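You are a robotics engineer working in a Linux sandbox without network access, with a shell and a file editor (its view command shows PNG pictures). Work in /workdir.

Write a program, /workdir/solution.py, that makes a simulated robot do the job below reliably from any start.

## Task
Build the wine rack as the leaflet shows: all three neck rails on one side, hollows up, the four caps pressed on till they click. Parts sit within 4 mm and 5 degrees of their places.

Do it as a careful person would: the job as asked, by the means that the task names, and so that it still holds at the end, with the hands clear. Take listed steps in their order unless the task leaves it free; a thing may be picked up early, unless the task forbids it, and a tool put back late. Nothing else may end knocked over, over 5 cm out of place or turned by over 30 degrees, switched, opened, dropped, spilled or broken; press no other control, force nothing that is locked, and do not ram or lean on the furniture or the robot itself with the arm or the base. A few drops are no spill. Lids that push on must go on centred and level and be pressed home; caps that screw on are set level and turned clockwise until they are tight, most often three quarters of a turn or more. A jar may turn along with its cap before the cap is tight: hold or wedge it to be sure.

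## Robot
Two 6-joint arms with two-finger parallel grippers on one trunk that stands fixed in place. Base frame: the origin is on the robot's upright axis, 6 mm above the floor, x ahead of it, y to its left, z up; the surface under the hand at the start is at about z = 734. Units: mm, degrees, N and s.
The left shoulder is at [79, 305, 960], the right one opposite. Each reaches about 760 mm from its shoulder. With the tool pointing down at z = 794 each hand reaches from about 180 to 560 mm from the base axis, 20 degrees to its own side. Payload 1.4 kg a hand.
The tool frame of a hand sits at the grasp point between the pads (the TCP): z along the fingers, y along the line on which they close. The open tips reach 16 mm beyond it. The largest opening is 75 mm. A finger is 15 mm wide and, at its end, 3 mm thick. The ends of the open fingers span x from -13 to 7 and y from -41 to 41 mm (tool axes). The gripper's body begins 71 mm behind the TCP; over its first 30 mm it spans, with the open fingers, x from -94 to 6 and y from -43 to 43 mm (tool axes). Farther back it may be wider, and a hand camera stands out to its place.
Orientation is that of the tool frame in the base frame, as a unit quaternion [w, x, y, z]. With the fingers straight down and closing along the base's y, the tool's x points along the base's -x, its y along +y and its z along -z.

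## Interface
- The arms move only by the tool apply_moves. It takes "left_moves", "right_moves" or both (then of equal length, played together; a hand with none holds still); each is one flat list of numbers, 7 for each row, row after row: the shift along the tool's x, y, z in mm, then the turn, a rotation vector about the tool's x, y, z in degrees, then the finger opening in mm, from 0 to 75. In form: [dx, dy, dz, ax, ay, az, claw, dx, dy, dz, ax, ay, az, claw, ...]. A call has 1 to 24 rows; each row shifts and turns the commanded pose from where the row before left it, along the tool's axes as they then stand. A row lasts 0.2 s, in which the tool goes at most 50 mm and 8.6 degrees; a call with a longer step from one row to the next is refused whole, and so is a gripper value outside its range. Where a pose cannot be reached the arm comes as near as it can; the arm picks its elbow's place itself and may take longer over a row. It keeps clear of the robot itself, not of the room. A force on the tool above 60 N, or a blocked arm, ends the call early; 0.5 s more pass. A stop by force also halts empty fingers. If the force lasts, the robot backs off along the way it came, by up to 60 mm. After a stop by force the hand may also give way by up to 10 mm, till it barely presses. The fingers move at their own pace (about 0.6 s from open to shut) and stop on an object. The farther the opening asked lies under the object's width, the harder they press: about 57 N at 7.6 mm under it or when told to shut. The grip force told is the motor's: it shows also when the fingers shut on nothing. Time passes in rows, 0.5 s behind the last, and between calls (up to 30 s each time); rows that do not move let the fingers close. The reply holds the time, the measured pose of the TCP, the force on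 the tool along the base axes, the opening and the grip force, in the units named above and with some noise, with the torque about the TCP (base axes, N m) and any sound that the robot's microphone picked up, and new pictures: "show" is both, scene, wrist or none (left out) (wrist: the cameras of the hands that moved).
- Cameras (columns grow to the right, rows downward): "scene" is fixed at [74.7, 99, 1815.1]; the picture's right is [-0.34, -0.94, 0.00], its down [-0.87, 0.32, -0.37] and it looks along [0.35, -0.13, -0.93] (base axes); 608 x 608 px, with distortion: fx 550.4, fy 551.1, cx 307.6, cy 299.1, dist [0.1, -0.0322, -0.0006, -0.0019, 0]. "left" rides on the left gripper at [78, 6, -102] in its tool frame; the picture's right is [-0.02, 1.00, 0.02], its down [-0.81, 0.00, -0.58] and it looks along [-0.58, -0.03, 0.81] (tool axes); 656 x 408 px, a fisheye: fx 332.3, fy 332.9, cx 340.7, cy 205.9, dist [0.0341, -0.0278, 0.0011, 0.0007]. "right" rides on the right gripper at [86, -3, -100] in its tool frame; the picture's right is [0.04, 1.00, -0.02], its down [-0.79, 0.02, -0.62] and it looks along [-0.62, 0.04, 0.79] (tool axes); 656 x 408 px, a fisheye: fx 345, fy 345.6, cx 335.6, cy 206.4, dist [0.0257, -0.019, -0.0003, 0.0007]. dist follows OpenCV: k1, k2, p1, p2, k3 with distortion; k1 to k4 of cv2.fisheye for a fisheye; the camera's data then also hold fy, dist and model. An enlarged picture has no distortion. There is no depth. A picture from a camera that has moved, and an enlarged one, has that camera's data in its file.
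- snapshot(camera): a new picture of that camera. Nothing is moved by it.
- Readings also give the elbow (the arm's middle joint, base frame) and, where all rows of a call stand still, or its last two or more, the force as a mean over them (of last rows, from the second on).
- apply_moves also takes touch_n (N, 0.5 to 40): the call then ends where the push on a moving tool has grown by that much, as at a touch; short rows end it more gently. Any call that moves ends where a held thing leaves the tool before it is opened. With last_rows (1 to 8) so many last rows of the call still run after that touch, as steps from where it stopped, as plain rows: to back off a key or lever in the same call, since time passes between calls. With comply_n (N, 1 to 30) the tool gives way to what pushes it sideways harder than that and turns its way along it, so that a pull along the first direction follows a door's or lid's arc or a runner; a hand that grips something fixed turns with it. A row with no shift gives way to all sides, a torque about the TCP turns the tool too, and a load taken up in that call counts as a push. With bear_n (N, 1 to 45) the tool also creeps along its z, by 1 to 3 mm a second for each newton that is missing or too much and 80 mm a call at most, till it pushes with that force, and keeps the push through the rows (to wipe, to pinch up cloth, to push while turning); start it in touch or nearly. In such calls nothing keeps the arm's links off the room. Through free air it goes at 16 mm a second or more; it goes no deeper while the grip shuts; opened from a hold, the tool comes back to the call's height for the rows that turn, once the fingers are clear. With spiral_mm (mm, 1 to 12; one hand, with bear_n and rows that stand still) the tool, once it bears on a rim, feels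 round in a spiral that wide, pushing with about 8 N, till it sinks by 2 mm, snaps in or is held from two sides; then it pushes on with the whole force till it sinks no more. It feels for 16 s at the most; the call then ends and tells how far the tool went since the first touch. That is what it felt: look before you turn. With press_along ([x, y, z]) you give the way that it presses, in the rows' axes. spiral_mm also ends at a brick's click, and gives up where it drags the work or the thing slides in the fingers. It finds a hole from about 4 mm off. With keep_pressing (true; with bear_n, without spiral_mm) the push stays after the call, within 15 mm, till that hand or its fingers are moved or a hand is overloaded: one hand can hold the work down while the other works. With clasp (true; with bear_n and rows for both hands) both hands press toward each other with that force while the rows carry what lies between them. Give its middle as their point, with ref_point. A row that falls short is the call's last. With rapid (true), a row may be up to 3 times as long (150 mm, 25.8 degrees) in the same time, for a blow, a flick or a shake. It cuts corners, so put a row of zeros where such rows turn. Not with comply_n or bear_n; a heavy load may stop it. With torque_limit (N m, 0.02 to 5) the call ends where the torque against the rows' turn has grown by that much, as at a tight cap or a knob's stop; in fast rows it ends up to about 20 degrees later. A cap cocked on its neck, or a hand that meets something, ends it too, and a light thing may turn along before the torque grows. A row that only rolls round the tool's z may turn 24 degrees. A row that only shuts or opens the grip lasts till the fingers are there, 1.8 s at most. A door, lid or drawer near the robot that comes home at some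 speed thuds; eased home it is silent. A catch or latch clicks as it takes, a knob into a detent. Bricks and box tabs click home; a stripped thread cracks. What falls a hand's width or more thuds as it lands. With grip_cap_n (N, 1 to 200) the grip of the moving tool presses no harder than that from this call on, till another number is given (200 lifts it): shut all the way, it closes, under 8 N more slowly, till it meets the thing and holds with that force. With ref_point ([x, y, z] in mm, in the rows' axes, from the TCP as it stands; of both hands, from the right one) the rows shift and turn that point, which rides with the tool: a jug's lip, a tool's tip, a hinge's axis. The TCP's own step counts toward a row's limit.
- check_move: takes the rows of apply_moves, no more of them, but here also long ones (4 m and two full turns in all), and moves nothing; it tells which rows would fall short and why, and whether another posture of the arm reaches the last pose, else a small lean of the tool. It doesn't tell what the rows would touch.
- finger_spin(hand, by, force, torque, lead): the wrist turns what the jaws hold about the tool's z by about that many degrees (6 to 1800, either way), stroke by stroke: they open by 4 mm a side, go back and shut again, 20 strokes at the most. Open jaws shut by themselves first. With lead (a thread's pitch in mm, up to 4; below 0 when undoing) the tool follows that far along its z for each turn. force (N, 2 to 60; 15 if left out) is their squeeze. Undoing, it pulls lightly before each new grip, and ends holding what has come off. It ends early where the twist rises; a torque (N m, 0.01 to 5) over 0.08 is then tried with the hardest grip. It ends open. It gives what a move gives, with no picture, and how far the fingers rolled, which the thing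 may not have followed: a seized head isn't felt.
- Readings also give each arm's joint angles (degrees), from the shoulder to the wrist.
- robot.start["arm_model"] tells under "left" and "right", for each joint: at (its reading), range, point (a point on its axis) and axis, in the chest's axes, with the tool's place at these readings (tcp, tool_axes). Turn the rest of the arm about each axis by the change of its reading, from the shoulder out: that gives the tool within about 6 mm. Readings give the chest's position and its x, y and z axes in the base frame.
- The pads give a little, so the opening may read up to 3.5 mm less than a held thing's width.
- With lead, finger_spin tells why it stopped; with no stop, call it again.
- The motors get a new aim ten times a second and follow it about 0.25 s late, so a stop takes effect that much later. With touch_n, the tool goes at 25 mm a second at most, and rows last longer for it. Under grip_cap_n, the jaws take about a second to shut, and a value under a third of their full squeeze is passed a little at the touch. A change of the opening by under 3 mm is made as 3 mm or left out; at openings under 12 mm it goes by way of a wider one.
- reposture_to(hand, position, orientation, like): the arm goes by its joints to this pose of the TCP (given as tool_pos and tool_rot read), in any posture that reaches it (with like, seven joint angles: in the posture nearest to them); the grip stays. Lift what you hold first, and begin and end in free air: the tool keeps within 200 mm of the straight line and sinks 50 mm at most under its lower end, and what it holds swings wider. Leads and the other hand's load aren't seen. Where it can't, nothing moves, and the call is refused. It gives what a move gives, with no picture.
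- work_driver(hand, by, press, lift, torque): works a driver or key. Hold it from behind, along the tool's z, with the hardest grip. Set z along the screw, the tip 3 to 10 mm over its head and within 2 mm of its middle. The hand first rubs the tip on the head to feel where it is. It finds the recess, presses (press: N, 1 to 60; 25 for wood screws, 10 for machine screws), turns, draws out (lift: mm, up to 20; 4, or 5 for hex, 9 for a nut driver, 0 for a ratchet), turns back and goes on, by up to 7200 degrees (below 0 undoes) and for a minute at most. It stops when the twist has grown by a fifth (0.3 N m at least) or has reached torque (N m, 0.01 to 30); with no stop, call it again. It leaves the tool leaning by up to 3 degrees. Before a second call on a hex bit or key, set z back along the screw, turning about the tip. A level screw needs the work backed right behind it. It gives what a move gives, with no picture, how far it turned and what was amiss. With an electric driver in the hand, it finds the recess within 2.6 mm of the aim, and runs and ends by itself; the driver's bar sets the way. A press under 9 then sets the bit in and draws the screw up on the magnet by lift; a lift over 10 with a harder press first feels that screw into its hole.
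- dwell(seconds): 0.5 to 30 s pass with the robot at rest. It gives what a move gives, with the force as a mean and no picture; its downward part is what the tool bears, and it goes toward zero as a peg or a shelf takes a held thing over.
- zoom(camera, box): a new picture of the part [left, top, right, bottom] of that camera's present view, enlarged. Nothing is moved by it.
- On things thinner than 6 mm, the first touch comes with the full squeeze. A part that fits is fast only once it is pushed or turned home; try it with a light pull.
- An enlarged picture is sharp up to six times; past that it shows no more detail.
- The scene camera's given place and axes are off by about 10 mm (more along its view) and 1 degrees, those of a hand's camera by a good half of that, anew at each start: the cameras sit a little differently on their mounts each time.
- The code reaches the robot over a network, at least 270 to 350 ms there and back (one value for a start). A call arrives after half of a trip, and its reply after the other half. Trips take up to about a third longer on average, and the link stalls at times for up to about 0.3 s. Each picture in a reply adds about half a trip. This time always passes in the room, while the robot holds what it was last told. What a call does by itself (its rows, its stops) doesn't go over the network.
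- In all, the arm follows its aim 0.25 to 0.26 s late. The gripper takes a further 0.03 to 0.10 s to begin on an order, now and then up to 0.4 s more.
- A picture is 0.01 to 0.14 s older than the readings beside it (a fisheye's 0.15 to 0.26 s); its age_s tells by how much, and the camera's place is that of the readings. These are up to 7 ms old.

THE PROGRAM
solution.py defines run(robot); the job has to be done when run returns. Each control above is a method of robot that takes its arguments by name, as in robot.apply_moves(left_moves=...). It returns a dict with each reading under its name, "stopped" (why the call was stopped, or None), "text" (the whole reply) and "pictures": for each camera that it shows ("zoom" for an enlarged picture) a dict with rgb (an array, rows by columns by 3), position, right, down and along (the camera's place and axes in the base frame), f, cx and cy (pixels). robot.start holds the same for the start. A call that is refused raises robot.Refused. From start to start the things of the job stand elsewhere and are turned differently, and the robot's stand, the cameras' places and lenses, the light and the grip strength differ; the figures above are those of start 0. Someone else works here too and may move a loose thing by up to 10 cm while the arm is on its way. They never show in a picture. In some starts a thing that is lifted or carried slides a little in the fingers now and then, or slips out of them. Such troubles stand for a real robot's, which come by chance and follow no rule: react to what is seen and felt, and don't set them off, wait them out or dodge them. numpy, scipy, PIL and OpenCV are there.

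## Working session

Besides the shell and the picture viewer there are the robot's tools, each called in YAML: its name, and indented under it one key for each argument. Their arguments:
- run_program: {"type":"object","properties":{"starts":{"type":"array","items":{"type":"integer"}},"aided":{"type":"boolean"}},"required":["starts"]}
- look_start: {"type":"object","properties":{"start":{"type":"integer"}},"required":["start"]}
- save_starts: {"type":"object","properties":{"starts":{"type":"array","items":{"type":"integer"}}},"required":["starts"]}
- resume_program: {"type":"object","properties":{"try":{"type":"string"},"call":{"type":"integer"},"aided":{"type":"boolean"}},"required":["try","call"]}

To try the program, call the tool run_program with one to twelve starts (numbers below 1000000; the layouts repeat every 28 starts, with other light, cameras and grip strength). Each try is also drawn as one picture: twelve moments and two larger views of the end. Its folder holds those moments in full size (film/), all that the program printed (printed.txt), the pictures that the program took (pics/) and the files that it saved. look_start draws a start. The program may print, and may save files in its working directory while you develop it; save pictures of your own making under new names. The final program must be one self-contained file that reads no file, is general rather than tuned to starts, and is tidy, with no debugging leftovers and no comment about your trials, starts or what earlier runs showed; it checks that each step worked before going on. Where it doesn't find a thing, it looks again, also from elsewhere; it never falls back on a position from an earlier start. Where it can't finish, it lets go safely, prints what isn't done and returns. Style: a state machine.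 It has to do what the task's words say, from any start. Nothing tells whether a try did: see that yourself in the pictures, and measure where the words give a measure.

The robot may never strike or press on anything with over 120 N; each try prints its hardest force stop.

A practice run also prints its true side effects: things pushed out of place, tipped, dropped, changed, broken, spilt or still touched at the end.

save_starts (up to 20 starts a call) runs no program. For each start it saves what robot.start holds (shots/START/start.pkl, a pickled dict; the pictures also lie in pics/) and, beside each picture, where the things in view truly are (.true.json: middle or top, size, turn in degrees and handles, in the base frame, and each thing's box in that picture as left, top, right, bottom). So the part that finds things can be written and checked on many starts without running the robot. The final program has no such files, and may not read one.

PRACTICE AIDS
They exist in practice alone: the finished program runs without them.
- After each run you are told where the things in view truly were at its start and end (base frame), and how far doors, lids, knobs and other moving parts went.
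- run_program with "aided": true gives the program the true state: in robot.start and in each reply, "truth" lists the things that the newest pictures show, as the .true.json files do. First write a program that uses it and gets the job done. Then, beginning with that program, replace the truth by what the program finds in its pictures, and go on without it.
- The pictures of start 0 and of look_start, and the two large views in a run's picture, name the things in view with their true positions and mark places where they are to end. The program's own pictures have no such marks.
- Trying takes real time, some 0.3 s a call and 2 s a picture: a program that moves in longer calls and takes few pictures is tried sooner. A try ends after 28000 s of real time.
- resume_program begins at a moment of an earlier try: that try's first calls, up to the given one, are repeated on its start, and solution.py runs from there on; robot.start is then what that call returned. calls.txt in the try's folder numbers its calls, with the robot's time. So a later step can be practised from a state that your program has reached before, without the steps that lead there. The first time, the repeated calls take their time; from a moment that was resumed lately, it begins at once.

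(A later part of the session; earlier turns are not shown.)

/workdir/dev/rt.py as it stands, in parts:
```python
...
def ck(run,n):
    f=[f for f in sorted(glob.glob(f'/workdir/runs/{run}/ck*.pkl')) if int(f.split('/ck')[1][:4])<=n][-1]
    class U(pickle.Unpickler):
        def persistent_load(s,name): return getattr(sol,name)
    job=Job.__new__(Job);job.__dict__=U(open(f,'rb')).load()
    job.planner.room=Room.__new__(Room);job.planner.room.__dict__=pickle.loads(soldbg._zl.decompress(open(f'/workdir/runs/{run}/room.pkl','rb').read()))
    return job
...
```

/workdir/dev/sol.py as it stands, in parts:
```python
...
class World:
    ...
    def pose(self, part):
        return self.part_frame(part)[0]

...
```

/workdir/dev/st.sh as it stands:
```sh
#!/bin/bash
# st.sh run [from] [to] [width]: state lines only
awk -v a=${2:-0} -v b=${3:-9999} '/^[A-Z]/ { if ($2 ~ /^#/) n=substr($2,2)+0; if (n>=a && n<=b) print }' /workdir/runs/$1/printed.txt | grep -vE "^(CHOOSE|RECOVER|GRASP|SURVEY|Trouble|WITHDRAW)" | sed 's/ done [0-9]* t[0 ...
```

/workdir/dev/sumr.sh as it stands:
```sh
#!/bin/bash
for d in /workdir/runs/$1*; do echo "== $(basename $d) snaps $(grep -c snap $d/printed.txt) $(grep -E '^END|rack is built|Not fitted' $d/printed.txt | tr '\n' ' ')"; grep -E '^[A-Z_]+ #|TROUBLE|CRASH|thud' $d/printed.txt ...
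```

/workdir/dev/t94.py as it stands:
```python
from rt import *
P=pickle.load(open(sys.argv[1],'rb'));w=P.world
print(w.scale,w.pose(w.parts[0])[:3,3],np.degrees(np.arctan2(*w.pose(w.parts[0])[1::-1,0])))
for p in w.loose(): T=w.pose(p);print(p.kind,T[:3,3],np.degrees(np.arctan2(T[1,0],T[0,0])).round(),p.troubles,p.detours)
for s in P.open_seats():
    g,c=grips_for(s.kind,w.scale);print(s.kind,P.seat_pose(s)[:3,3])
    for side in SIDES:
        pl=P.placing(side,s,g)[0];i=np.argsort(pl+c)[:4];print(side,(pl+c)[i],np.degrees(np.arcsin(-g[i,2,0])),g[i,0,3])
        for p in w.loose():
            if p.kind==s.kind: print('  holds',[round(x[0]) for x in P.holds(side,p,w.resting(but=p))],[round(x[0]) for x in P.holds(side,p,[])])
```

run_program:
  starts: [285,286,287,288,289,291,292,293,294,303,304,309]

```text
start 285: the program ran to its end; ended at 1967 s after 795 calls; force stops 0; side effects: none; picture: runs/048_start285/film.png
truly, at the start (base frame, mm): wine rack base middle [404.0, 93.0, 789.0], turned -97.0 degrees; neck rail middle [555.0, 404.0, 767.0], turned -108.0 degrees; bottle rail middle [423.0, 389.0, 767.0], turned -99.0 degrees; rack upright middle [439.0, -90.0, 824.0], turned 7.0 degrees; rack upright middle [427.0, -170.0, 824.0], turned -41.0 degrees; rack upright middle [431.0, -207.0, 824.0], turned -179.0 degrees; rack upright middle [434.0, -278.0, 824.0], turned 165.0 degrees; neck rail middle [487.0, 404.0, 767.0], turned -103.0 degrees; bottle rail middle [310.0, 458.0, 767.0], turned -88.0 degrees; rack upright middle [479.0, -107.0, 824.0], turned 122.0 degrees; rack upright middle [505.0, -185.0, 824.0], turned -144.0 degrees; rack upright middle [506.0, -223.0, 824.0], turned -121.0 degrees; rack upright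 middle [492.0, -298.0, 824.0], turned -135.0 degrees; neck rail middle [377.0, 447.0, 767.0], turned -97.0 degrees; bottle rail middle [238.0, 416.0, 767.0], turned -91.0 degrees; side tie middle [200.0, -206.0, 755.0], turned 88.0 degrees
truly, at the end (base frame, mm): wine rack base middle [380.0, 72.0, 789.0], turned -78.0 degrees; neck rail middle [463.0, 90.0, 1005.0], turned 102.0 degrees; bottle rail middle [298.0, 55.0, 785.0], turned 102.0 degrees; rack upright middle [439.0, 205.0, 871.0], turned 28.0 degrees; rack upright middle [322.0, -61.0, 871.0], turned -13.0 degrees; rack upright middle [274.0, 170.0, 871.0], turned 157.0 degrees; rack upright middle [487.0, -26.0, 871.0], turned -162.0 degrees; neck rail middle [463.0, 89.0, 785.0], turned 102.0 degrees; bottle rail middle [298.0, 54.0, 1005.0], turned 102.0 degrees; rack upright middle [487.0, -26.0, 980.0], turned 147.0 degrees; rack upright middle [439.0, 205.0, 980.0], turned -81.0 degrees; rack upright middle [274.0, 170.0, 980.0], turned -80.0 degrees; rack upright middle [322.0, -61.0, 980.0], turned -90.0 degrees; neck rail middle [463.0, 89.0, 895.0], turned 102.0 degrees; bottle rail middle [299.0, 55.0, 895.0], turned 102.0 degrees; side tie middle [405.0, -43.0, 1029.0], turned 12.0 degrees

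start 286: the program ran to its end; ended at 1837 s after 762 calls; force stops 0; side effects: none; picture: runs/048_start286/film.png
truly, at the start (base frame, mm): wine rack base middle [470.0, -3.0, 780.0], turned -11.0 degrees; neck rail middle [570.0, 337.0, 761.0], turned -89.0 degrees; bottle rail middle [301.0, 263.0, 761.0], turned 87.0 degrees; rack upright middle [490.0, -220.0, 811.0], turned 133.0 degrees; rack upright middle [491.0, -267.0, 811.0], turned 29.0 degrees; rack upright middle [528.0, -345.0, 811.0], turned -147.0 degrees; rack upright middle [553.0, -364.0, 811.0], turned 168.0 degrees; neck rail middle [413.0, 353.0, 761.0], turned -89.0 degrees; bottle rail middle [356.0, 315.0, 761.0], turned 85.0 degrees; rack upright middle [541.0, -217.0, 811.0], turned 27.0 degrees; rack upright middle [551.0, -276.0, 811.0], turned 105.0 degrees; rack upright middle [561.0, -320.0, 811.0], turned 25.0 degrees; rack upright middle [606.0, -332.0, 811.0], turned -167.0 degrees; neck rail middle [626.0, 315.0, 761.0], turned 87.0 degrees; bottle rail middle [499.0, 330.0, 761.0], turned -97.0 degrees; side tie middle [276.0, -207.0, 750.0], turned -100.0 degrees
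truly, at the end (base frame, mm): wine rack base middle [388.0, -10.0, 780.0], turned -36.0 degrees; neck rail middle [432.0, 49.0, 873.0], turned 144.0 degrees; bottle rail middle [346.0, -70.0, 777.0], turned 144.0 degrees; rack upright middle [347.0, 110.0, 852.0], turned 167.0 degrees; rack upright middle [430.0, -131.0, 852.0], turned 41.0 degrees; rack upright middle [261.0, -10.0, 852.0], turned -124.0 degrees; rack upright middle [516.0, -11.0, 852.0], turned -135.0 degrees; neck rail middle [432.0, 50.0, 969.0], turned 144.0 degrees; bottle rail middle [346.0, -70.0, 873.0], turned -36.0 degrees; rack upright middle [430.0, -131.0, 948.0], turned 45.0 degrees; rack upright middle [261.0, -10.0, 948.0], turned 146.0 degrees; rack upright middle [348.0, 110.0, 948.0], turned 80.0 degrees; rack upright middle [515.0, -11.0, 948.0], turned -145.0 degrees; neck rail middle [432.0, 50.0, 777.0], turned 144.0 degrees; bottle rail middle [345.0, -70.0, 969.0], turned 144.0 degrees; side tie middle [473.0, -71.0, 991.0], turned -126.0 degrees

start 287: the program ran to its end; ended at 2334 s after 945 calls; force stops 0; side effects: none; picture: runs/048_start287/film.png
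truly, at the start (base frame, mm): wine rack base middle [518.0, -16.0, 779.0], turned -99.0 degrees; neck rail middle [606.0, 265.0, 757.0], turned 85.0 degrees; bottle rail middle [406.0, 261.0, 757.0], turned 87.0 degrees; rack upright middle [459.0, -223.0, 813.0], turned 126.0 degrees; rack upright middle [441.0, -258.0, 813.0], turned 168.0 degrees; rack upright middle [414.0, -312.0, 813.0], turned -86.0 degrees; rack upright middle [405.0, -362.0, 813.0], turned -148.0 degrees; neck rail middle [488.0, 323.0, 757.0], turned -105.0 degrees; bottle rail middle [663.0, 257.0, 757.0], turned -91.0 degrees; rack upright middle [515.0, -245.0, 813.0], turned -110.0 degrees; rack upright middle [484.0, -272.0, 813.0], turned -23.0 degrees; rack upright middle [452.0, -351.0, 813.0], turned 42.0 degrees; rack upright middle [432.0, -385.0, 813.0], turned 132.0 degrees; neck rail middle [528.0, 285.0, 757.0], turned 70.0 degrees; bottle rail middle [724.0, 115.0, 757.0], turned -124.0 degrees; side tie middle [294.0, -155.0, 746.0], turned -106.0 degrees
truly, at the end (base frame, mm): wine rack base middle [384.0, 5.0, 779.0], turned -105.0 degrees; neck rail middle [462.0, -16.0, 986.0], turned 74.0 degrees; bottle rail middle [307.0, 26.0, 881.0], turned 74.0 degrees; rack upright middle [432.0, -126.0, 858.0], turned 132.0 degrees; rack upright middle [337.0, 136.0, 858.0], turned 155.0 degrees; rack upright middle [276.0, -83.0, 858.0], turned -47.0 degrees; rack upright middle [493.0, 92.0, 858.0], turned -90.0 degrees; neck rail middle [463.0, -16.0, 881.0], turned -106.0 degrees; bottle rail middle [306.0, 26.0, 776.0], turned -105.0 degrees; rack upright middle [432.0, -126.0, 963.0], turned -127.0 degrees; rack upright middle [337.0, 135.0, 963.0], turned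 24.0 degrees; rack upright middle [276.0, -83.0, 963.0], turned 74.0 degrees; rack upright middle [493.0, 93.0, 963.0], turned -179.0 degrees; neck rail middle [462.0, -17.0, 776.0], turned 75.0 degrees; bottle rail middle [307.0, 26.0, 986.0], turned -105.0 degrees; side tie middle [354.0, -104.0, 1009.0], turned 165.0 degrees

start 288: the program ran to its end; ended at 2102 s after 887 calls; force stops 0; side effects: none; picture: runs/048_start288/film.png
truly, at the start (base frame, mm): wine rack base middle [465.0, 35.0, 778.0], turned 72.0 degrees; neck rail middle [398.0, 382.0, 756.0], turned 70.0 degrees; bottle rail middle [573.0, 328.0, 756.0], turned -103.0 degrees; rack upright middle [430.0, -175.0, 813.0], turned 135.0 degrees; rack upright middle [408.0, -243.0, 813.0], turned 124.0 degrees; rack upright middle [398.0, -283.0, 813.0], turned 6.0 degrees; rack upright middle [420.0, -353.0, 813.0], turned 110.0 degrees; neck rail middle [705.0, 360.0, 756.0], turned -105.0 degrees; bottle rail middle [625.0, 302.0, 756.0], turned -110.0 degrees; rack upright middle [478.0, -184.0, 813.0], turned -93.0 degrees; rack upright middle [475.0, -222.0, 813.0], turned -139.0 degrees; rack upright middle [465.0, -290.0, 813.0], turned -110.0 degrees; rack upright middle [449.0, -375.0, 813.0], turned -81.0 degrees; neck rail middle [437.0, 358.0, 756.0], turned 70.0 degrees; bottle rail middle [498.0, 349.0, 756.0], turned 72.0 degrees; side tie middle [283.0, -165.0, 744.0], turned -93.0 degrees
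truly, at the end (base frame, mm): wine rack base middle [412.0, 33.0, 778.0], turned 111.0 degrees; neck rail middle [490.0, 63.0, 883.0], turned -69.0 degrees; bottle rail middle [334.0, 3.0, 992.0], turned 111.0 degrees; rack upright middle [532.0, -46.0, 859.0], turned 135.0 degrees; rack upright middle [376.0, -106.0, 859.0], turned 143.0 degrees; rack upright middle [447.0, 172.0, 859.0], turned 61.0 degrees; neck rail middle [489.0, 63.0, 992.0], turned 111.0 degrees; bottle rail middle [334.0, 3.0, 883.0], turned 111.0 degrees; rack upright middle [532.0, -46.0, 968.0], turned -129.0 degrees; rack upright middle [376.0, -106.0, 968.0], turned -94.0 degrees; rack upright middle [447.0, 172.0, 968.0], turned -14.0 degrees; neck rail middle [490.0, 63.0, 775.0], turned -69.0 degrees; bottle rail middle [334.0, 3.0, 775.0], turned -69.0 degrees; side tie middle [369.0, 142.0, 1016.0], turned 21.0 degrees; side tie middle [454.0, -76.0, 1016.0], turned -159.0 degrees; end cap middle [447.0, 172.0, 1034.0], turned -54.0 degrees

start 289: the program ran to its end; ended at 2187 s after 859 calls; force stops 0; side effects: none; picture: runs/048_start289/film.png
truly, at the start (base frame, mm): wine rack base middle [427.0, 83.0, 779.0], turned -23.0 degrees; neck rail middle [373.0, 376.0, 757.0], turned -93.0 degrees; bottle rail middle [519.0, 365.0, 757.0], turned -105.0 degrees; rack upright middle [440.0, -146.0, 813.0], turned 118.0 degrees; rack upright middle [411.0, -204.0, 813.0], turned 143.0 degrees; rack upright middle [407.0, -303.0, 813.0], turned -157.0 degrees; rack upright middle [409.0, -340.0, 813.0], turned -117.0 degrees; neck rail middle [424.0, 376.0, 757.0], turned -97.0 degrees; bottle rail middle [586.0, 345.0, 757.0], turned -105.0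 degrees; rack upright middle [480.0, -179.0, 813.0], turned 111.0 degrees; rack upright middle [485.0, -224.0, 813.0], turned -157.0 degrees; rack upright middle [468.0, -273.0, 813.0], turned 114.0 degrees; rack upright middle [453.0, -348.0, 813.0], turned -65.0 degrees; neck rail middle [469.0, 376.0, 757.0], turned -99.0 degrees; bottle rail middle [654.0, 314.0, 757.0], turned -98.0 degrees; side tie middle [562.0, -328.0, 746.0], turned -95.0 degrees
truly, at the end (base frame, mm): wine rack base middle [426.0, 54.0, 779.0], turned -49.0 degrees; neck rail middle [488.0, 107.0, 775.0], turned 131.0 degrees; bottle rail middle [365.0, 1.0, 775.0], turned 131.0 degrees; rack upright middle [439.0, -86.0, 858.0], turned 124.0 degrees; rack upright middle [413.0, 194.0, 858.0], turned -173.0 degrees; rack upright middle [563.0, 21.0, 858.0], turned -107.0 degrees; rack upright middle [290.0, 87.0, 858.0], turned -51.0 degrees; neck rail middle [488.0, 108.0, 988.0], turned 131.0 degrees; bottle rail middle [364.0, 1.0, 988.0], turned 131.0 degrees; rack upright middle [563.0, 21.0, 964.0], turned 132.0 degrees; rack upright middle [438.0, -86.0, 964.0], turned -122.0 degrees; rack upright middle [413.0, 194.0, 964.0], turned 166.0 degrees; rack upright middle [290.0, 87.0, 964.0], turned -4.0 degrees; neck rail middle [488.0, 107.0, 882.0], turned 131.0 degrees; bottle rail middle [365.0, 1.0, 882.0], turned 131.0 degrees; side tie middle [351.0, 141.0, 1011.0], turned 41.0 degrees

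start 291: the program ran to its end; ended at 1857 s after 772 calls; force stops 0; side effects: none; picture: runs/048_start291/film.png
truly, at the start (base frame, mm): wine rack base middle [433.0, 196.0, 786.0], turned -158.0 degrees; neck rail middle [200.0, 490.0, 766.0], turned -84.0 degrees; bottle rail middle [420.0, 474.0, 766.0], turned -99.0 degrees; rack upright middle [556.0, -13.0, 819.0], turned 46.0 degrees; rack upright middle [533.0, -83.0, 819.0], turned 150.0 degrees; rack upright middle [507.0, -137.0, 819.0], turned -148.0 degrees; rack upright middle [507.0, -182.0, 819.0], turned -109.0 degrees; neck rail middle [539.0, 533.0, 766.0], turned 90.0 degrees; bottle rail middle [259.0, 453.0, 766.0], turned -81.0 degrees; rack upright middle [606.0, -52.0, 819.0], turned 143.0 degrees; rack upright middle [581.0, -101.0, 819.0], turned 29.0 degrees; rack upright middle [554.0, -141.0, 819.0], turned 154.0 degrees; rack upright middle [550.0, -178.0, 819.0], turned -98.0 degrees; neck rail middle [358.0, 501.0, 766.0], turned -88.0 degrees; bottle rail middle [490.0, 484.0, 766.0], turned 88.0 degrees; side tie middle [291.0, -89.0, 755.0], turned -83.0 degrees
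truly, at the end (base frame, mm): wine rack base middle [408.0, 172.0, 786.0], turned -155.0 degrees; neck rail middle [442.0, 103.0, 784.0], turned -155.0 degrees; bottle rail middle [375.0, 243.0, 985.0], turned -155.0 degrees; rack upright middle [540.0, 149.0, 862.0], turned 59.0 degrees; rack upright middle [473.0, 289.0, 862.0], turned -172.0 degrees; rack upright middle [277.0, 196.0, 862.0], turned -96.0 degrees; rack upright middle [344.0, 56.0, 862.0], turned -80.0 degrees; neck rail middle [442.0, 103.0, 985.0], turned 26.0 degrees; bottle rail middle [375.0, 243.0, 784.0], turned -154.0 degrees; rack upright middle [540.0, 149.0, 963.0], turned 160.0 degrees; rack upright middle [473.0, 289.0, 963.0], turned 84.0 degrees; rack upright middle [277.0, 196.0, 963.0], turned -166.0 degrees; rack upright middle [344.0, 56.0, 963.0], turned -97.0 degrees; neck rail middle [442.0, 103.0, 885.0], turned -155.0 degrees; bottle rail middle [375.0, 242.0, 885.0], turned 25.0 degrees; side tie middle [506.0, 219.0, 1008.0], turned -64.0 degrees

start 292: the program ran to its end; ended at 1893 s after 774 calls; force stops 0; side effects: none; picture: runs/048_start292/film.png
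truly, at the start (base frame, mm): wine rack base middle [431.0, 64.0, 770.0], turned -8.0 degrees; neck rail middle [538.0, 400.0, 750.0], turned 99.0 degrees; bottle rail middle [257.0, 346.0, 750.0], turned 84.0 degrees; rack upright middle [467.0, -130.0, 803.0], turned -130.0 degrees; rack upright middle [481.0, -168.0, 803.0], turned -31.0 degrees; rack upright middle [509.0, -224.0, 803.0], turned 141.0 degrees; rack upright middle [512.0, -282.0, 803.0], turned -177.0 degrees; neck rail middle [337.0, 364.0, 750.0], turned -82.0 degrees; bottle rail middle [434.0, 406.0, 750.0], turned 100.0 degrees; rack upright middle [510.0, -123.0, 803.0], turned -69.0 degrees; rack upright middle [542.0, -168.0, 803.0], turned 158.0 degrees; rack upright middle [550.0, -241.0, 803.0], turned -91.0 degrees; rack upright middle [557.0, -287.0, 803.0], turned -172.0 degrees; neck rail middle [489.0, 385.0, 750.0], turned 105.0 degrees; bottle rail middle [389.0, 370.0, 750.0], turned 106.0 degrees; side tie middle [361.0, -236.0, 739.0], turned -84.0 degrees
truly, at the end (base frame, mm): wine rack base middle [375.0, 64.0, 770.0], turned -38.0 degrees; neck rail middle [423.0, 125.0, 968.0], turned -38.0 degrees; bottle rail middle [328.0, 3.0, 767.0], turned -38.0 degrees; rack upright middle [338.0, 191.0, 845.0], turned -83.0 degrees; rack upright middle [413.0, -64.0, 845.0], turned -7.0 degrees; rack upright middle [508.0, 58.0, 845.0], turned -176.0 degrees; rack upright middle [243.0, 69.0, 845.0], turned -117.0 degrees; neck rail middle [423.0, 125.0, 767.0], turned 142.0 degrees; bottle rail middle [328.0, 3.0, 968.0], turned -38.0 degrees; rack upright middle [413.0, -64.0, 946.0], turned -60.0 degrees; rack upright middle [508.0, 58.0, 946.0], turned -168.0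 degrees; rack upright middle [243.0, 69.0, 946.0], turned -36.0 degrees; rack upright middle [338.0, 192.0, 946.0], turned -112.0 degrees; neck rail middle [423.0, 125.0, 867.0], turned 142.0 degrees; bottle rail middle [328.0, 3.0, 867.0], turned 142.0 degrees; side tie middle [290.0, 130.0, 990.0], turned -128.0 degrees

start 293: the program ran to its end; ended at 1924 s after 818 calls; force stops 0; side effects: none; picture: runs/048_start293/film.png
truly, at the start (base frame, mm): wine rack base middle [514.0, 47.0, 772.0], turned -104.0 degrees; neck rail middle [651.0, 327.0, 752.0], turned -104.0 degrees; bottle rail middle [589.0, 317.0, 752.0], turned -98.0 degrees; rack upright middle [427.0, -164.0, 803.0], turned 45.0 degrees; rack upright middle [455.0, -207.0, 803.0], turned 81.0 degrees; rack upright middle [446.0, -256.0, 803.0], turned -107.0 degrees; rack upright middle [461.0, -335.0, 803.0], turned 1.0 degrees; neck rail middle [477.0, 388.0, 752.0], turned -97.0 degrees; bottle rail middle [430.0, 334.0, 752.0], turned -93.0 degrees; rack upright middle [488.0, -183.0, 803.0], turned -94.0 degrees; rack upright middle [525.0, -208.0, 803.0], turned 57.0 degrees; rack upright middle [490.0, -265.0, 803.0], turned -130.0 degrees; rack upright middle [508.0, -319.0, 803.0], turned -51.0 degrees; neck rail middle [520.0, 344.0, 752.0], turned -102.0 degrees; bottle rail middle [690.0, 292.0, 752.0], turned -103.0 degrees; side tie middle [298.0, -320.0, 742.0], turned -99.0 degrees
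truly, at the end (base frame, mm): wine rack base middle [446.0, 69.0, 772.0], turned -79.0 degrees; neck rail middle [519.0, 83.0, 963.0], turned 102.0 degrees; bottle rail middle [373.0, 53.0, 963.0], turned 102.0 degrees; rack upright middle [498.0, 186.0, 845.0], turned 84.0 degrees; rack upright middle [540.0, -19.0, 845.0], turned 90.0 degrees; rack upright middle [352.0, 156.0, 844.0], turned -43.0 degrees; rack upright middle [394.0, -49.0, 844.0], turned 33.0 degrees; neck rail middle [519.0, 83.0, 866.0], turned 102.0 degrees; bottle rail middle [373.0, 54.0, 866.0], turned 102.0 degrees; rack upright middle [352.0, 156.0, 941.0], turned -43.0 degrees; rack upright middle [540.0, -19.0, 941.0], turned 42.0 degrees; rack upright middle [394.0, -49.0, 941.0], turned -88.0 degrees; rack upright middle [498.0, 185.0, 941.0], turned -9.0 degrees; neck rail middle [519.0, 83.0, 769.0], turned 101.0 degrees; bottle rail middle [373.0, 54.0, 769.0], turned -79.0 degrees; side tie middle [425.0, 171.0, 984.0], turned 11.0 degrees

start 294: the program ran to its end; ended at 2106 s after 871 calls; force stops 0; side effects: none; picture: runs/048_start294/film.png
truly, at the start (base frame, mm): wine rack base middle [398.0, 307.0, 780.0], turned -94.0 degrees; neck rail middle [453.0, 629.0, 759.0], turned 91.0 degrees; bottle rail middle [281.0, 615.0, 759.0], turned -80.0 degrees; rack upright middle [419.0, 9.0, 813.0], turned 26.0 degrees; rack upright middle [453.0, -29.0, 813.0], turned -10.0 degrees; rack upright middle [468.0, -68.0, 813.0], turned 67.0 degrees; rack upright middle [480.0, -123.0, 813.0], turned 176.0 degrees; neck rail middle [210.0, 605.0, 759.0], turned -83.0 degrees; bottle rail middle [408.0, 592.0, 759.0], turned -89.0 degrees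; rack upright middle [473.0, 61.0, 813.0], turned -26.0 degrees; rack upright middle [500.0, -15.0, 813.0], turned 159.0 degrees; rack upright middle [522.0, -44.0, 813.0], turned -116.0 degrees; rack upright middle [567.0, -96.0, 813.0], turned 166.0 degrees; neck rail middle [346.0, 605.0, 759.0], turned -83.0 degrees; bottle rail middle [155.0, 552.0, 759.0], turned -88.0 degrees; side tie middle [223.0, 47.0, 748.0], turned -81.0 degrees
truly, at the end (base frame, mm): wine rack base middle [340.0, 205.0, 780.0], turned -65.0 degrees; neck rail middle [412.0, 239.0, 982.0], turned -65.0 degrees; bottle rail middle [268.0, 171.0, 982.0], turned 115.0 degrees; rack upright middle [364.0, 339.0, 857.0], turned 97.0 degrees; rack upright middle [459.0, 139.0, 857.0], turned 7.0 degrees; rack upright middle [221.0, 272.0, 857.0], turned 107.0 degrees; rack upright middle [316.0, 71.0, 857.0], turned -161.0 degrees; neck rail middle [411.0, 239.0, 880.0], turned 115.0 degrees; bottle rail middle [268.0, 172.0, 880.0], turned 115.0 degrees; rack upright middle [365.0, 339.0, 960.0], turned 19.0 degrees; rack upright middle [458.0, 139.0, 960.0], turned 170.0 degrees; rack upright middle [315.0, 71.0, 960.0], turned -93.0 degrees; rack upright middle [222.0, 272.0, 960.0], turned -134.0 degrees; neck rail middle [411.0, 239.0, 777.0], turned 115.0 degrees; bottle rail middle [269.0, 172.0, 777.0], turned 115.0 degrees; side tie middle [387.0, 105.0, 1005.0], turned -155.0 degrees

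start 303: the program ran to its end; ended at 2498 s after 1001 calls; force stops 0; side effects: none; picture: runs/048_start303/film.png
truly, at the start (base frame, mm): wine rack base middle [531.0, 77.0, 776.0], turned 92.0 degrees; neck rail middle [245.0, 303.0, 753.0], turned 99.0 degrees; bottle rail middle [415.0, 431.0, 753.0], turned -80.0 degrees; rack upright middle [567.0, -119.0, 813.0], turned 57.0 degrees; rack upright middle [559.0, -164.0, 813.0], turned 29.0 degrees; rack upright middle [568.0, -266.0, 813.0], turned 80.0 degrees; rack upright middle [562.0, -314.0, 813.0], turned -87.0 degrees; neck rail middle [545.0, 444.0, 753.0], turned -89.0 degrees; bottle rail middle [499.0, 386.0, 753.0], turned -91.0 degrees; rack upright middle [636.0, -121.0, 813.0], turned -161.0 degrees; rack upright middle [621.0, -202.0, 813.0], turned -163.0 degrees; rack upright middle [633.0, -251.0, 813.0], turned 14.0 degrees; rack upright middle [628.0, -293.0, 813.0], turned -142.0 degrees; neck rail middle [375.0, 410.0, 753.0], turned -81.0 degrees; bottle rail middle [292.0, 395.0, 753.0], turned -84.0 degrees; side tie middle [350.0, -259.0, 741.0], turned -88.0 degrees
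truly, at the end (base frame, mm): wine rack base middle [409.0, 101.0, 776.0], turned 62.0 degrees; neck rail middle [486.0, 60.0, 885.0], turned 62.0 degrees; bottle rail middle [333.0, 142.0, 885.0], turned -118.0 degrees; rack upright middle [390.0, 249.0, 860.0], turned 120.0 degrees; rack upright middle [543.0, 167.0, 860.0], turned 49.0 degrees; rack upright middle [428.0, -46.0, 860.0], turned 124.0 degrees; rack upright middle [275.0, 36.0, 860.0], turned -19.0 degrees; neck rail middle [485.0, 60.0, 998.0], turned 62.0 degrees; bottle rail middle [332.0, 142.0, 998.0], turned -118.0 degrees; rack upright middle [542.0, 167.0, 973.0], turned -126.0 degrees; rack upright middle [390.0, 249.0, 973.0], turned -105.0 degrees; rack upright middle [428.0, -47.0, 973.0], turned 61.0 degrees; rack upright middle [275.0, 35.0, 973.0], turned -63.0 degrees; neck rail middle [485.0, 60.0, 773.0], turned 62.0 degrees; bottle rail middle [333.0, 142.0, 773.0], turned -118.0 degrees; side tie middle [351.0, -5.0, 1023.0], turned 152.0 degrees

start 304: the program ran to its end; ended at 2122 s after 878 calls; force stops 0; side effects: none; picture: runs/048_start304/film.png
truly, at the start (base frame, mm): wine rack base middle [483.0, 60.0, 770.0], turned 110.0 degrees; neck rail middle [318.0, 81.0, 748.0], turned -82.0 degrees; bottle rail middle [423.0, 348.0, 748.0], turned -84.0 degrees; rack upright middle [509.0, -132.0, 805.0], turned -134.0 degrees; rack upright middle [496.0, -209.0, 805.0], turned -138.0 degrees; rack upright middle [495.0, -250.0, 805.0], turned 147.0 degrees; rack upright middle [500.0, -304.0, 805.0], turned 76.0 degrees; neck rail middle [368.0, 453.0, 748.0], turned -88.0 degrees; bottle rail middle [540.0, 430.0, 748.0], turned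 -87.0 degrees; rack upright middle [561.0, -118.0, 805.0], turned 148.0 degrees; rack upright middle [579.0, -219.0, 805.0], turned -15.0 degrees; rack upright middle [582.0, -271.0, 805.0], turned -157.0 degrees; rack upright middle [561.0, -321.0, 805.0], turned -137.0 degrees; neck rail middle [495.0, 380.0, 748.0], turned -85.0 degrees; bottle rail middle [645.0, 413.0, 748.0], turned -105.0 degrees; side tie middle [344.0, -277.0, 737.0], turned -89.0 degrees
truly, at the end (base frame, mm): wine rack base middle [403.0, 42.0, 770.0], turned 108.0 degrees; neck rail middle [481.0, 68.0, 874.0], turned -72.0 degrees; bottle rail middle [325.0, 17.0, 874.0], turned 108.0 degrees; rack upright middle [517.0, -42.0, 850.0], turned -123.0 degrees; rack upright middle [445.0, 178.0, 850.0], turned -93.0 degrees; rack upright middle [360.0, -93.0, 850.0], turned 112.0 degrees; neck rail middle [481.0, 68.0, 981.0], turned 108.0 degrees; bottle rail middle [325.0, 17.0, 981.0], turned 108.0 degrees; rack upright middle [517.0, -42.0, 957.0], turned 156.0 degrees; rack upright middle [445.0, 178.0, 957.0], turned 24.0 degrees; rack upright middle [289.0, 126.0, 957.0], turned -85.0 degrees; neck rail middle [481.0, 68.0, 767.0], turned 108.0 degrees; bottle rail middle [325.0, 17.0, 767.0], turned 108.0 degrees; side tie middle [439.0, -67.0, 1005.0], turned -162.0 degrees; side tie middle [367.0, 152.0, 1005.0], turned 18.0 degrees; end cap middle [360.0, -93.0, 1023.0], turned 43.0 degrees

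start 309: the program ran to its end; ended at 1992 s after 837 calls; force stops 0; side effects: none; picture: runs/048_start309/film.png
truly, at the start (base frame, mm): wine rack base middle [611.0, 3.0, 783.0], turned -168.0 degrees; neck rail middle [216.0, 456.0, 763.0], turned -80.0 degrees; bottle rail middle [544.0, 390.0, 763.0], turned -85.0 degrees; rack upright middle [353.0, -178.0, 816.0], turned 172.0 degrees; rack upright middle [363.0, -260.0, 816.0], turned -17.0 degrees; rack upright middle [391.0, -280.0, 816.0], turned -90.0 degrees; rack upright middle [401.0, -338.0, 816.0], turned 118.0 degrees; neck rail middle [421.0, 199.0, 763.0], turned -18.0 degrees; bottle rail middle [369.0, 379.0, 763.0], turned -91.0 degrees; rack upright middle [410.0, -192.0, 816.0], turned -103.0 degrees; rack upright middle [438.0, -214.0, 816.0], turned 86.0 degrees; rack upright middle [437.0, -280.0, 816.0], turned 152.0 degrees; rack upright middle [457.0, -314.0, 816.0], turned -26.0 degrees; neck rail middle [458.0, 357.0, 763.0], turned 96.0 degrees; bottle rail middle [499.0, 387.0, 763.0], turned -82.0 degrees; side tie middle [220.0, -184.0, 752.0], turned 88.0 degrees
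truly, at the end (base frame, mm): wine rack base middle [367.0, 30.0, 783.0], turned 150.0 degrees; neck rail middle [328.0, -38.0, 780.0], turned 150.0 degrees; bottle rail middle [405.0, 97.0, 983.0], turned -29.0 degrees; rack upright middle [233.0, 15.0, 859.0], turned 52.0 degrees; rack upright middle [500.0, 44.0, 859.0], turned -25.0 degrees; rack upright middle [423.0, -92.0, 859.0], turned 156.0 degrees; neck rail middle [328.0, -39.0, 983.0], turned -29.0 degrees; bottle rail middle [406.0, 97.0, 881.0], turned 150.0 degrees; rack upright middle [500.0, 43.0, 960.0], turned -82.0 degrees; rack upright middle [423.0, -92.0, 960.0], turned 97.0 degrees; rack upright middle [310.0, 151.0, 960.0], turned 177.0 degrees; rack upright middle [233.0, 15.0, 960.0], turned 23.0 degrees; neck rail middle [328.0, -38.0, 881.0], turned 151.0 degrees; bottle rail middle [405.0, 97.0, 780.0], turned 150.0 degrees; side tie middle [272.0, 82.0, 1005.0], turned 61.0 degrees; side tie middle [462.0, -25.0, 1005.0], turned -119.0 degrees
```

```bash
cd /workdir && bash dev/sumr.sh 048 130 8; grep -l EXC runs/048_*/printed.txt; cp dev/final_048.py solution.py
```

```text
== 048_start285 snaps 4 The rack is built. END t3310 cpu200 
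== 048_start286 snaps 4 The rack is built. END t3200 cpu182 
CHOOSE #502 done 12 t1937 
SEARCH #502 done 12 t1937 
== 048_start287 snaps 4 The rack is built. END t3683 cpu245 
== 048_start288 snaps 4 The rack is built. END t3348 cpu220 
INSERT #615 done 12 t2200 
TROUBLE something holds up the left hand ['insert', 'steer', 'check_free']
== 048_start289 snaps 3 Not fitted: 1 x cap. END t3425 cpu318 
INSERT #647 done 14 t2475 
TROUBLE the side tie does not go on ['insert']
MAKE_ROOM #815 done 19 t3308 
TROUBLE the cap cannot be fetched ['make_room']
MAKE_ROOM #822 done 19 t3325 
TROUBLE the cap cannot be fetched ['make_room']
MAKE_ROOM #826 done 19 t3337 
TROUBLE the cap cannot be fetched ['make_room']
== 048_start291 snaps 4 The rack is built. END t3086 cpu199 
SLIDE_BASE #46 done 0 t451 
TROUBLE the base is not where it was ['slide_base']
== 048_start292 snaps 4 The rack is built. END t2988 cpu189 
== 048_start293 snaps 4 The rack is built. END t3128 cpu192 
CHOOSE #87 done 0 t605 
SEARCH #87 done 0 t605 
GRASP #763 done 19 t2924 
TROUBLE the fingers missed the cap ['grasp']
CHOOSE #773 done 19 t2935 
SEARCH #773 done 19 t2935 
== 048_start294 snaps 4 The rack is built. END t3437 cpu253 
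GRASP #156 done 0 t860 
TROUBLE a pose was out of reach ['grasp', 'straddle', 'steer', 'move', 'send']
GRASP #166 done 0 t885 
TROUBLE a pose was out of reach ['grasp', 'straddle', 'steer', 'move', 'send']
== 048_start303 snaps 4 The rack is built. END t4048 cpu345 
CHOOSE #51 done 0 t481 
SEARCH #51 done 0 t481 
CARRY #786 done 14 t2958 
TROUBLE stopped in row 5 (left hand): the held thing left the tool; the commanded pose is now the measured one ['carry', 'travel',
CHOOSE #790 done 14 t2966 
SEARCH #790 done 14 t2966 
== 048_start304 snaps 4 The rack is built. END t3135 cpu211 
CARRY #217 done 1 t987 
TROUBLE the bottle rail or the rack does not show where it should ['carry']
CARRY #224 done 1 t1014 
TROUBLE the bottle rail or the rack does not show where it should ['carry']
== 048_start309 snaps 4 The rack is built. END t3464 cpu226 
CARRY #546 done 12 t2059 
TROUBLE stopped in row 4 (left hand): the held thing left the tool; the commanded pose is now the measured one ['carry', 'travel',
CHOOSE #550 done 12 t2071 
SEARCH #550 done 12 t2071 
```

```bash
cd /workdir/dev; bash st.sh 048_start289 0 999 140 | grep -E "cap|SLIDE|CHECK|SEARCH|PLAN" | uniq | head -24; python - <<'E'
from rt import *
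j=ck('048_start289',815);pickle.dump(j.planner,open('/tmp/p.pkl','wb'))
j=ck('048_start289',45);w=j.world
print([w.pose(p)[:2,3].round() for p in w.parts if p.kind=='cap'])
E
python t94.py /tmp/p.pkl
```

```text
PLAN #45 
SLIDE_BASE #69 
REACH #706 left cap cost 3 tilt 35 lean 0 at [-3.4 5.9 19.0] from [335.0 -258.8 741.7] to seat [414.0 193.2 1019.3]
REACH #743 right cap cost 3 tilt 30 lean 0 at [3.1 5.4 19.4] from [232.3 -357.8 741.7] to seat [290.1 86.0 1019.2]
REACH #778 right cap cost 3 tilt 40 lean 0 at [-7.3 0.0 18.6] from [682.7 -204.2 741.7] to seat [439.5 -86.4 1019.3]
TROUBLE the cap cannot be fetched ['make_room']
CHECK #817 
PLAN #822 
TROUBLE the cap cannot be fetched ['make_room']
CHECK #824 
PLAN #826 
TROUBLE the cap cannot be fetched ['make_room']
CHECK #828 
PLAN #830 
TROUBLE the cap cannot be fetched ['make_room']
CHECK #832 
PLAN #835 
TROUBLE the cap cannot be fetched ['make_room']
CHECK #837 
PLAN #840 
TROUBLE the cap cannot be fetched ['make_room']
CHECK #842 
PLAN #845 
TROUBLE the cap cannot be fetched ['make_room']
[array([ 335., -259.]), array([614.,  -1.]), array([ 683., -205.]), array([ 232., -358.])]
1.0203207421825462 [426.1   54.11 741.71] 130.83993758681206
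cap [613.87  -0.19 741.71] 2.0 0 0
cap [ 562.58   21.03 1019.24]
left [1000.   1000.03 1000.03 1000.11] [10.  5. 15.  0.] [-3.55 -2.8  -4.28 -2.02]
  holds [] [1, 3, 3, 3, 4, 4]
right [1000.   1000.03 1000.03 1000.11] [10.  5. 15.  0.] [-3.55 -2.8  -4.28 -2.02]
  holds [18, 22] [1, 1, 3, 3, 3, 3]
```

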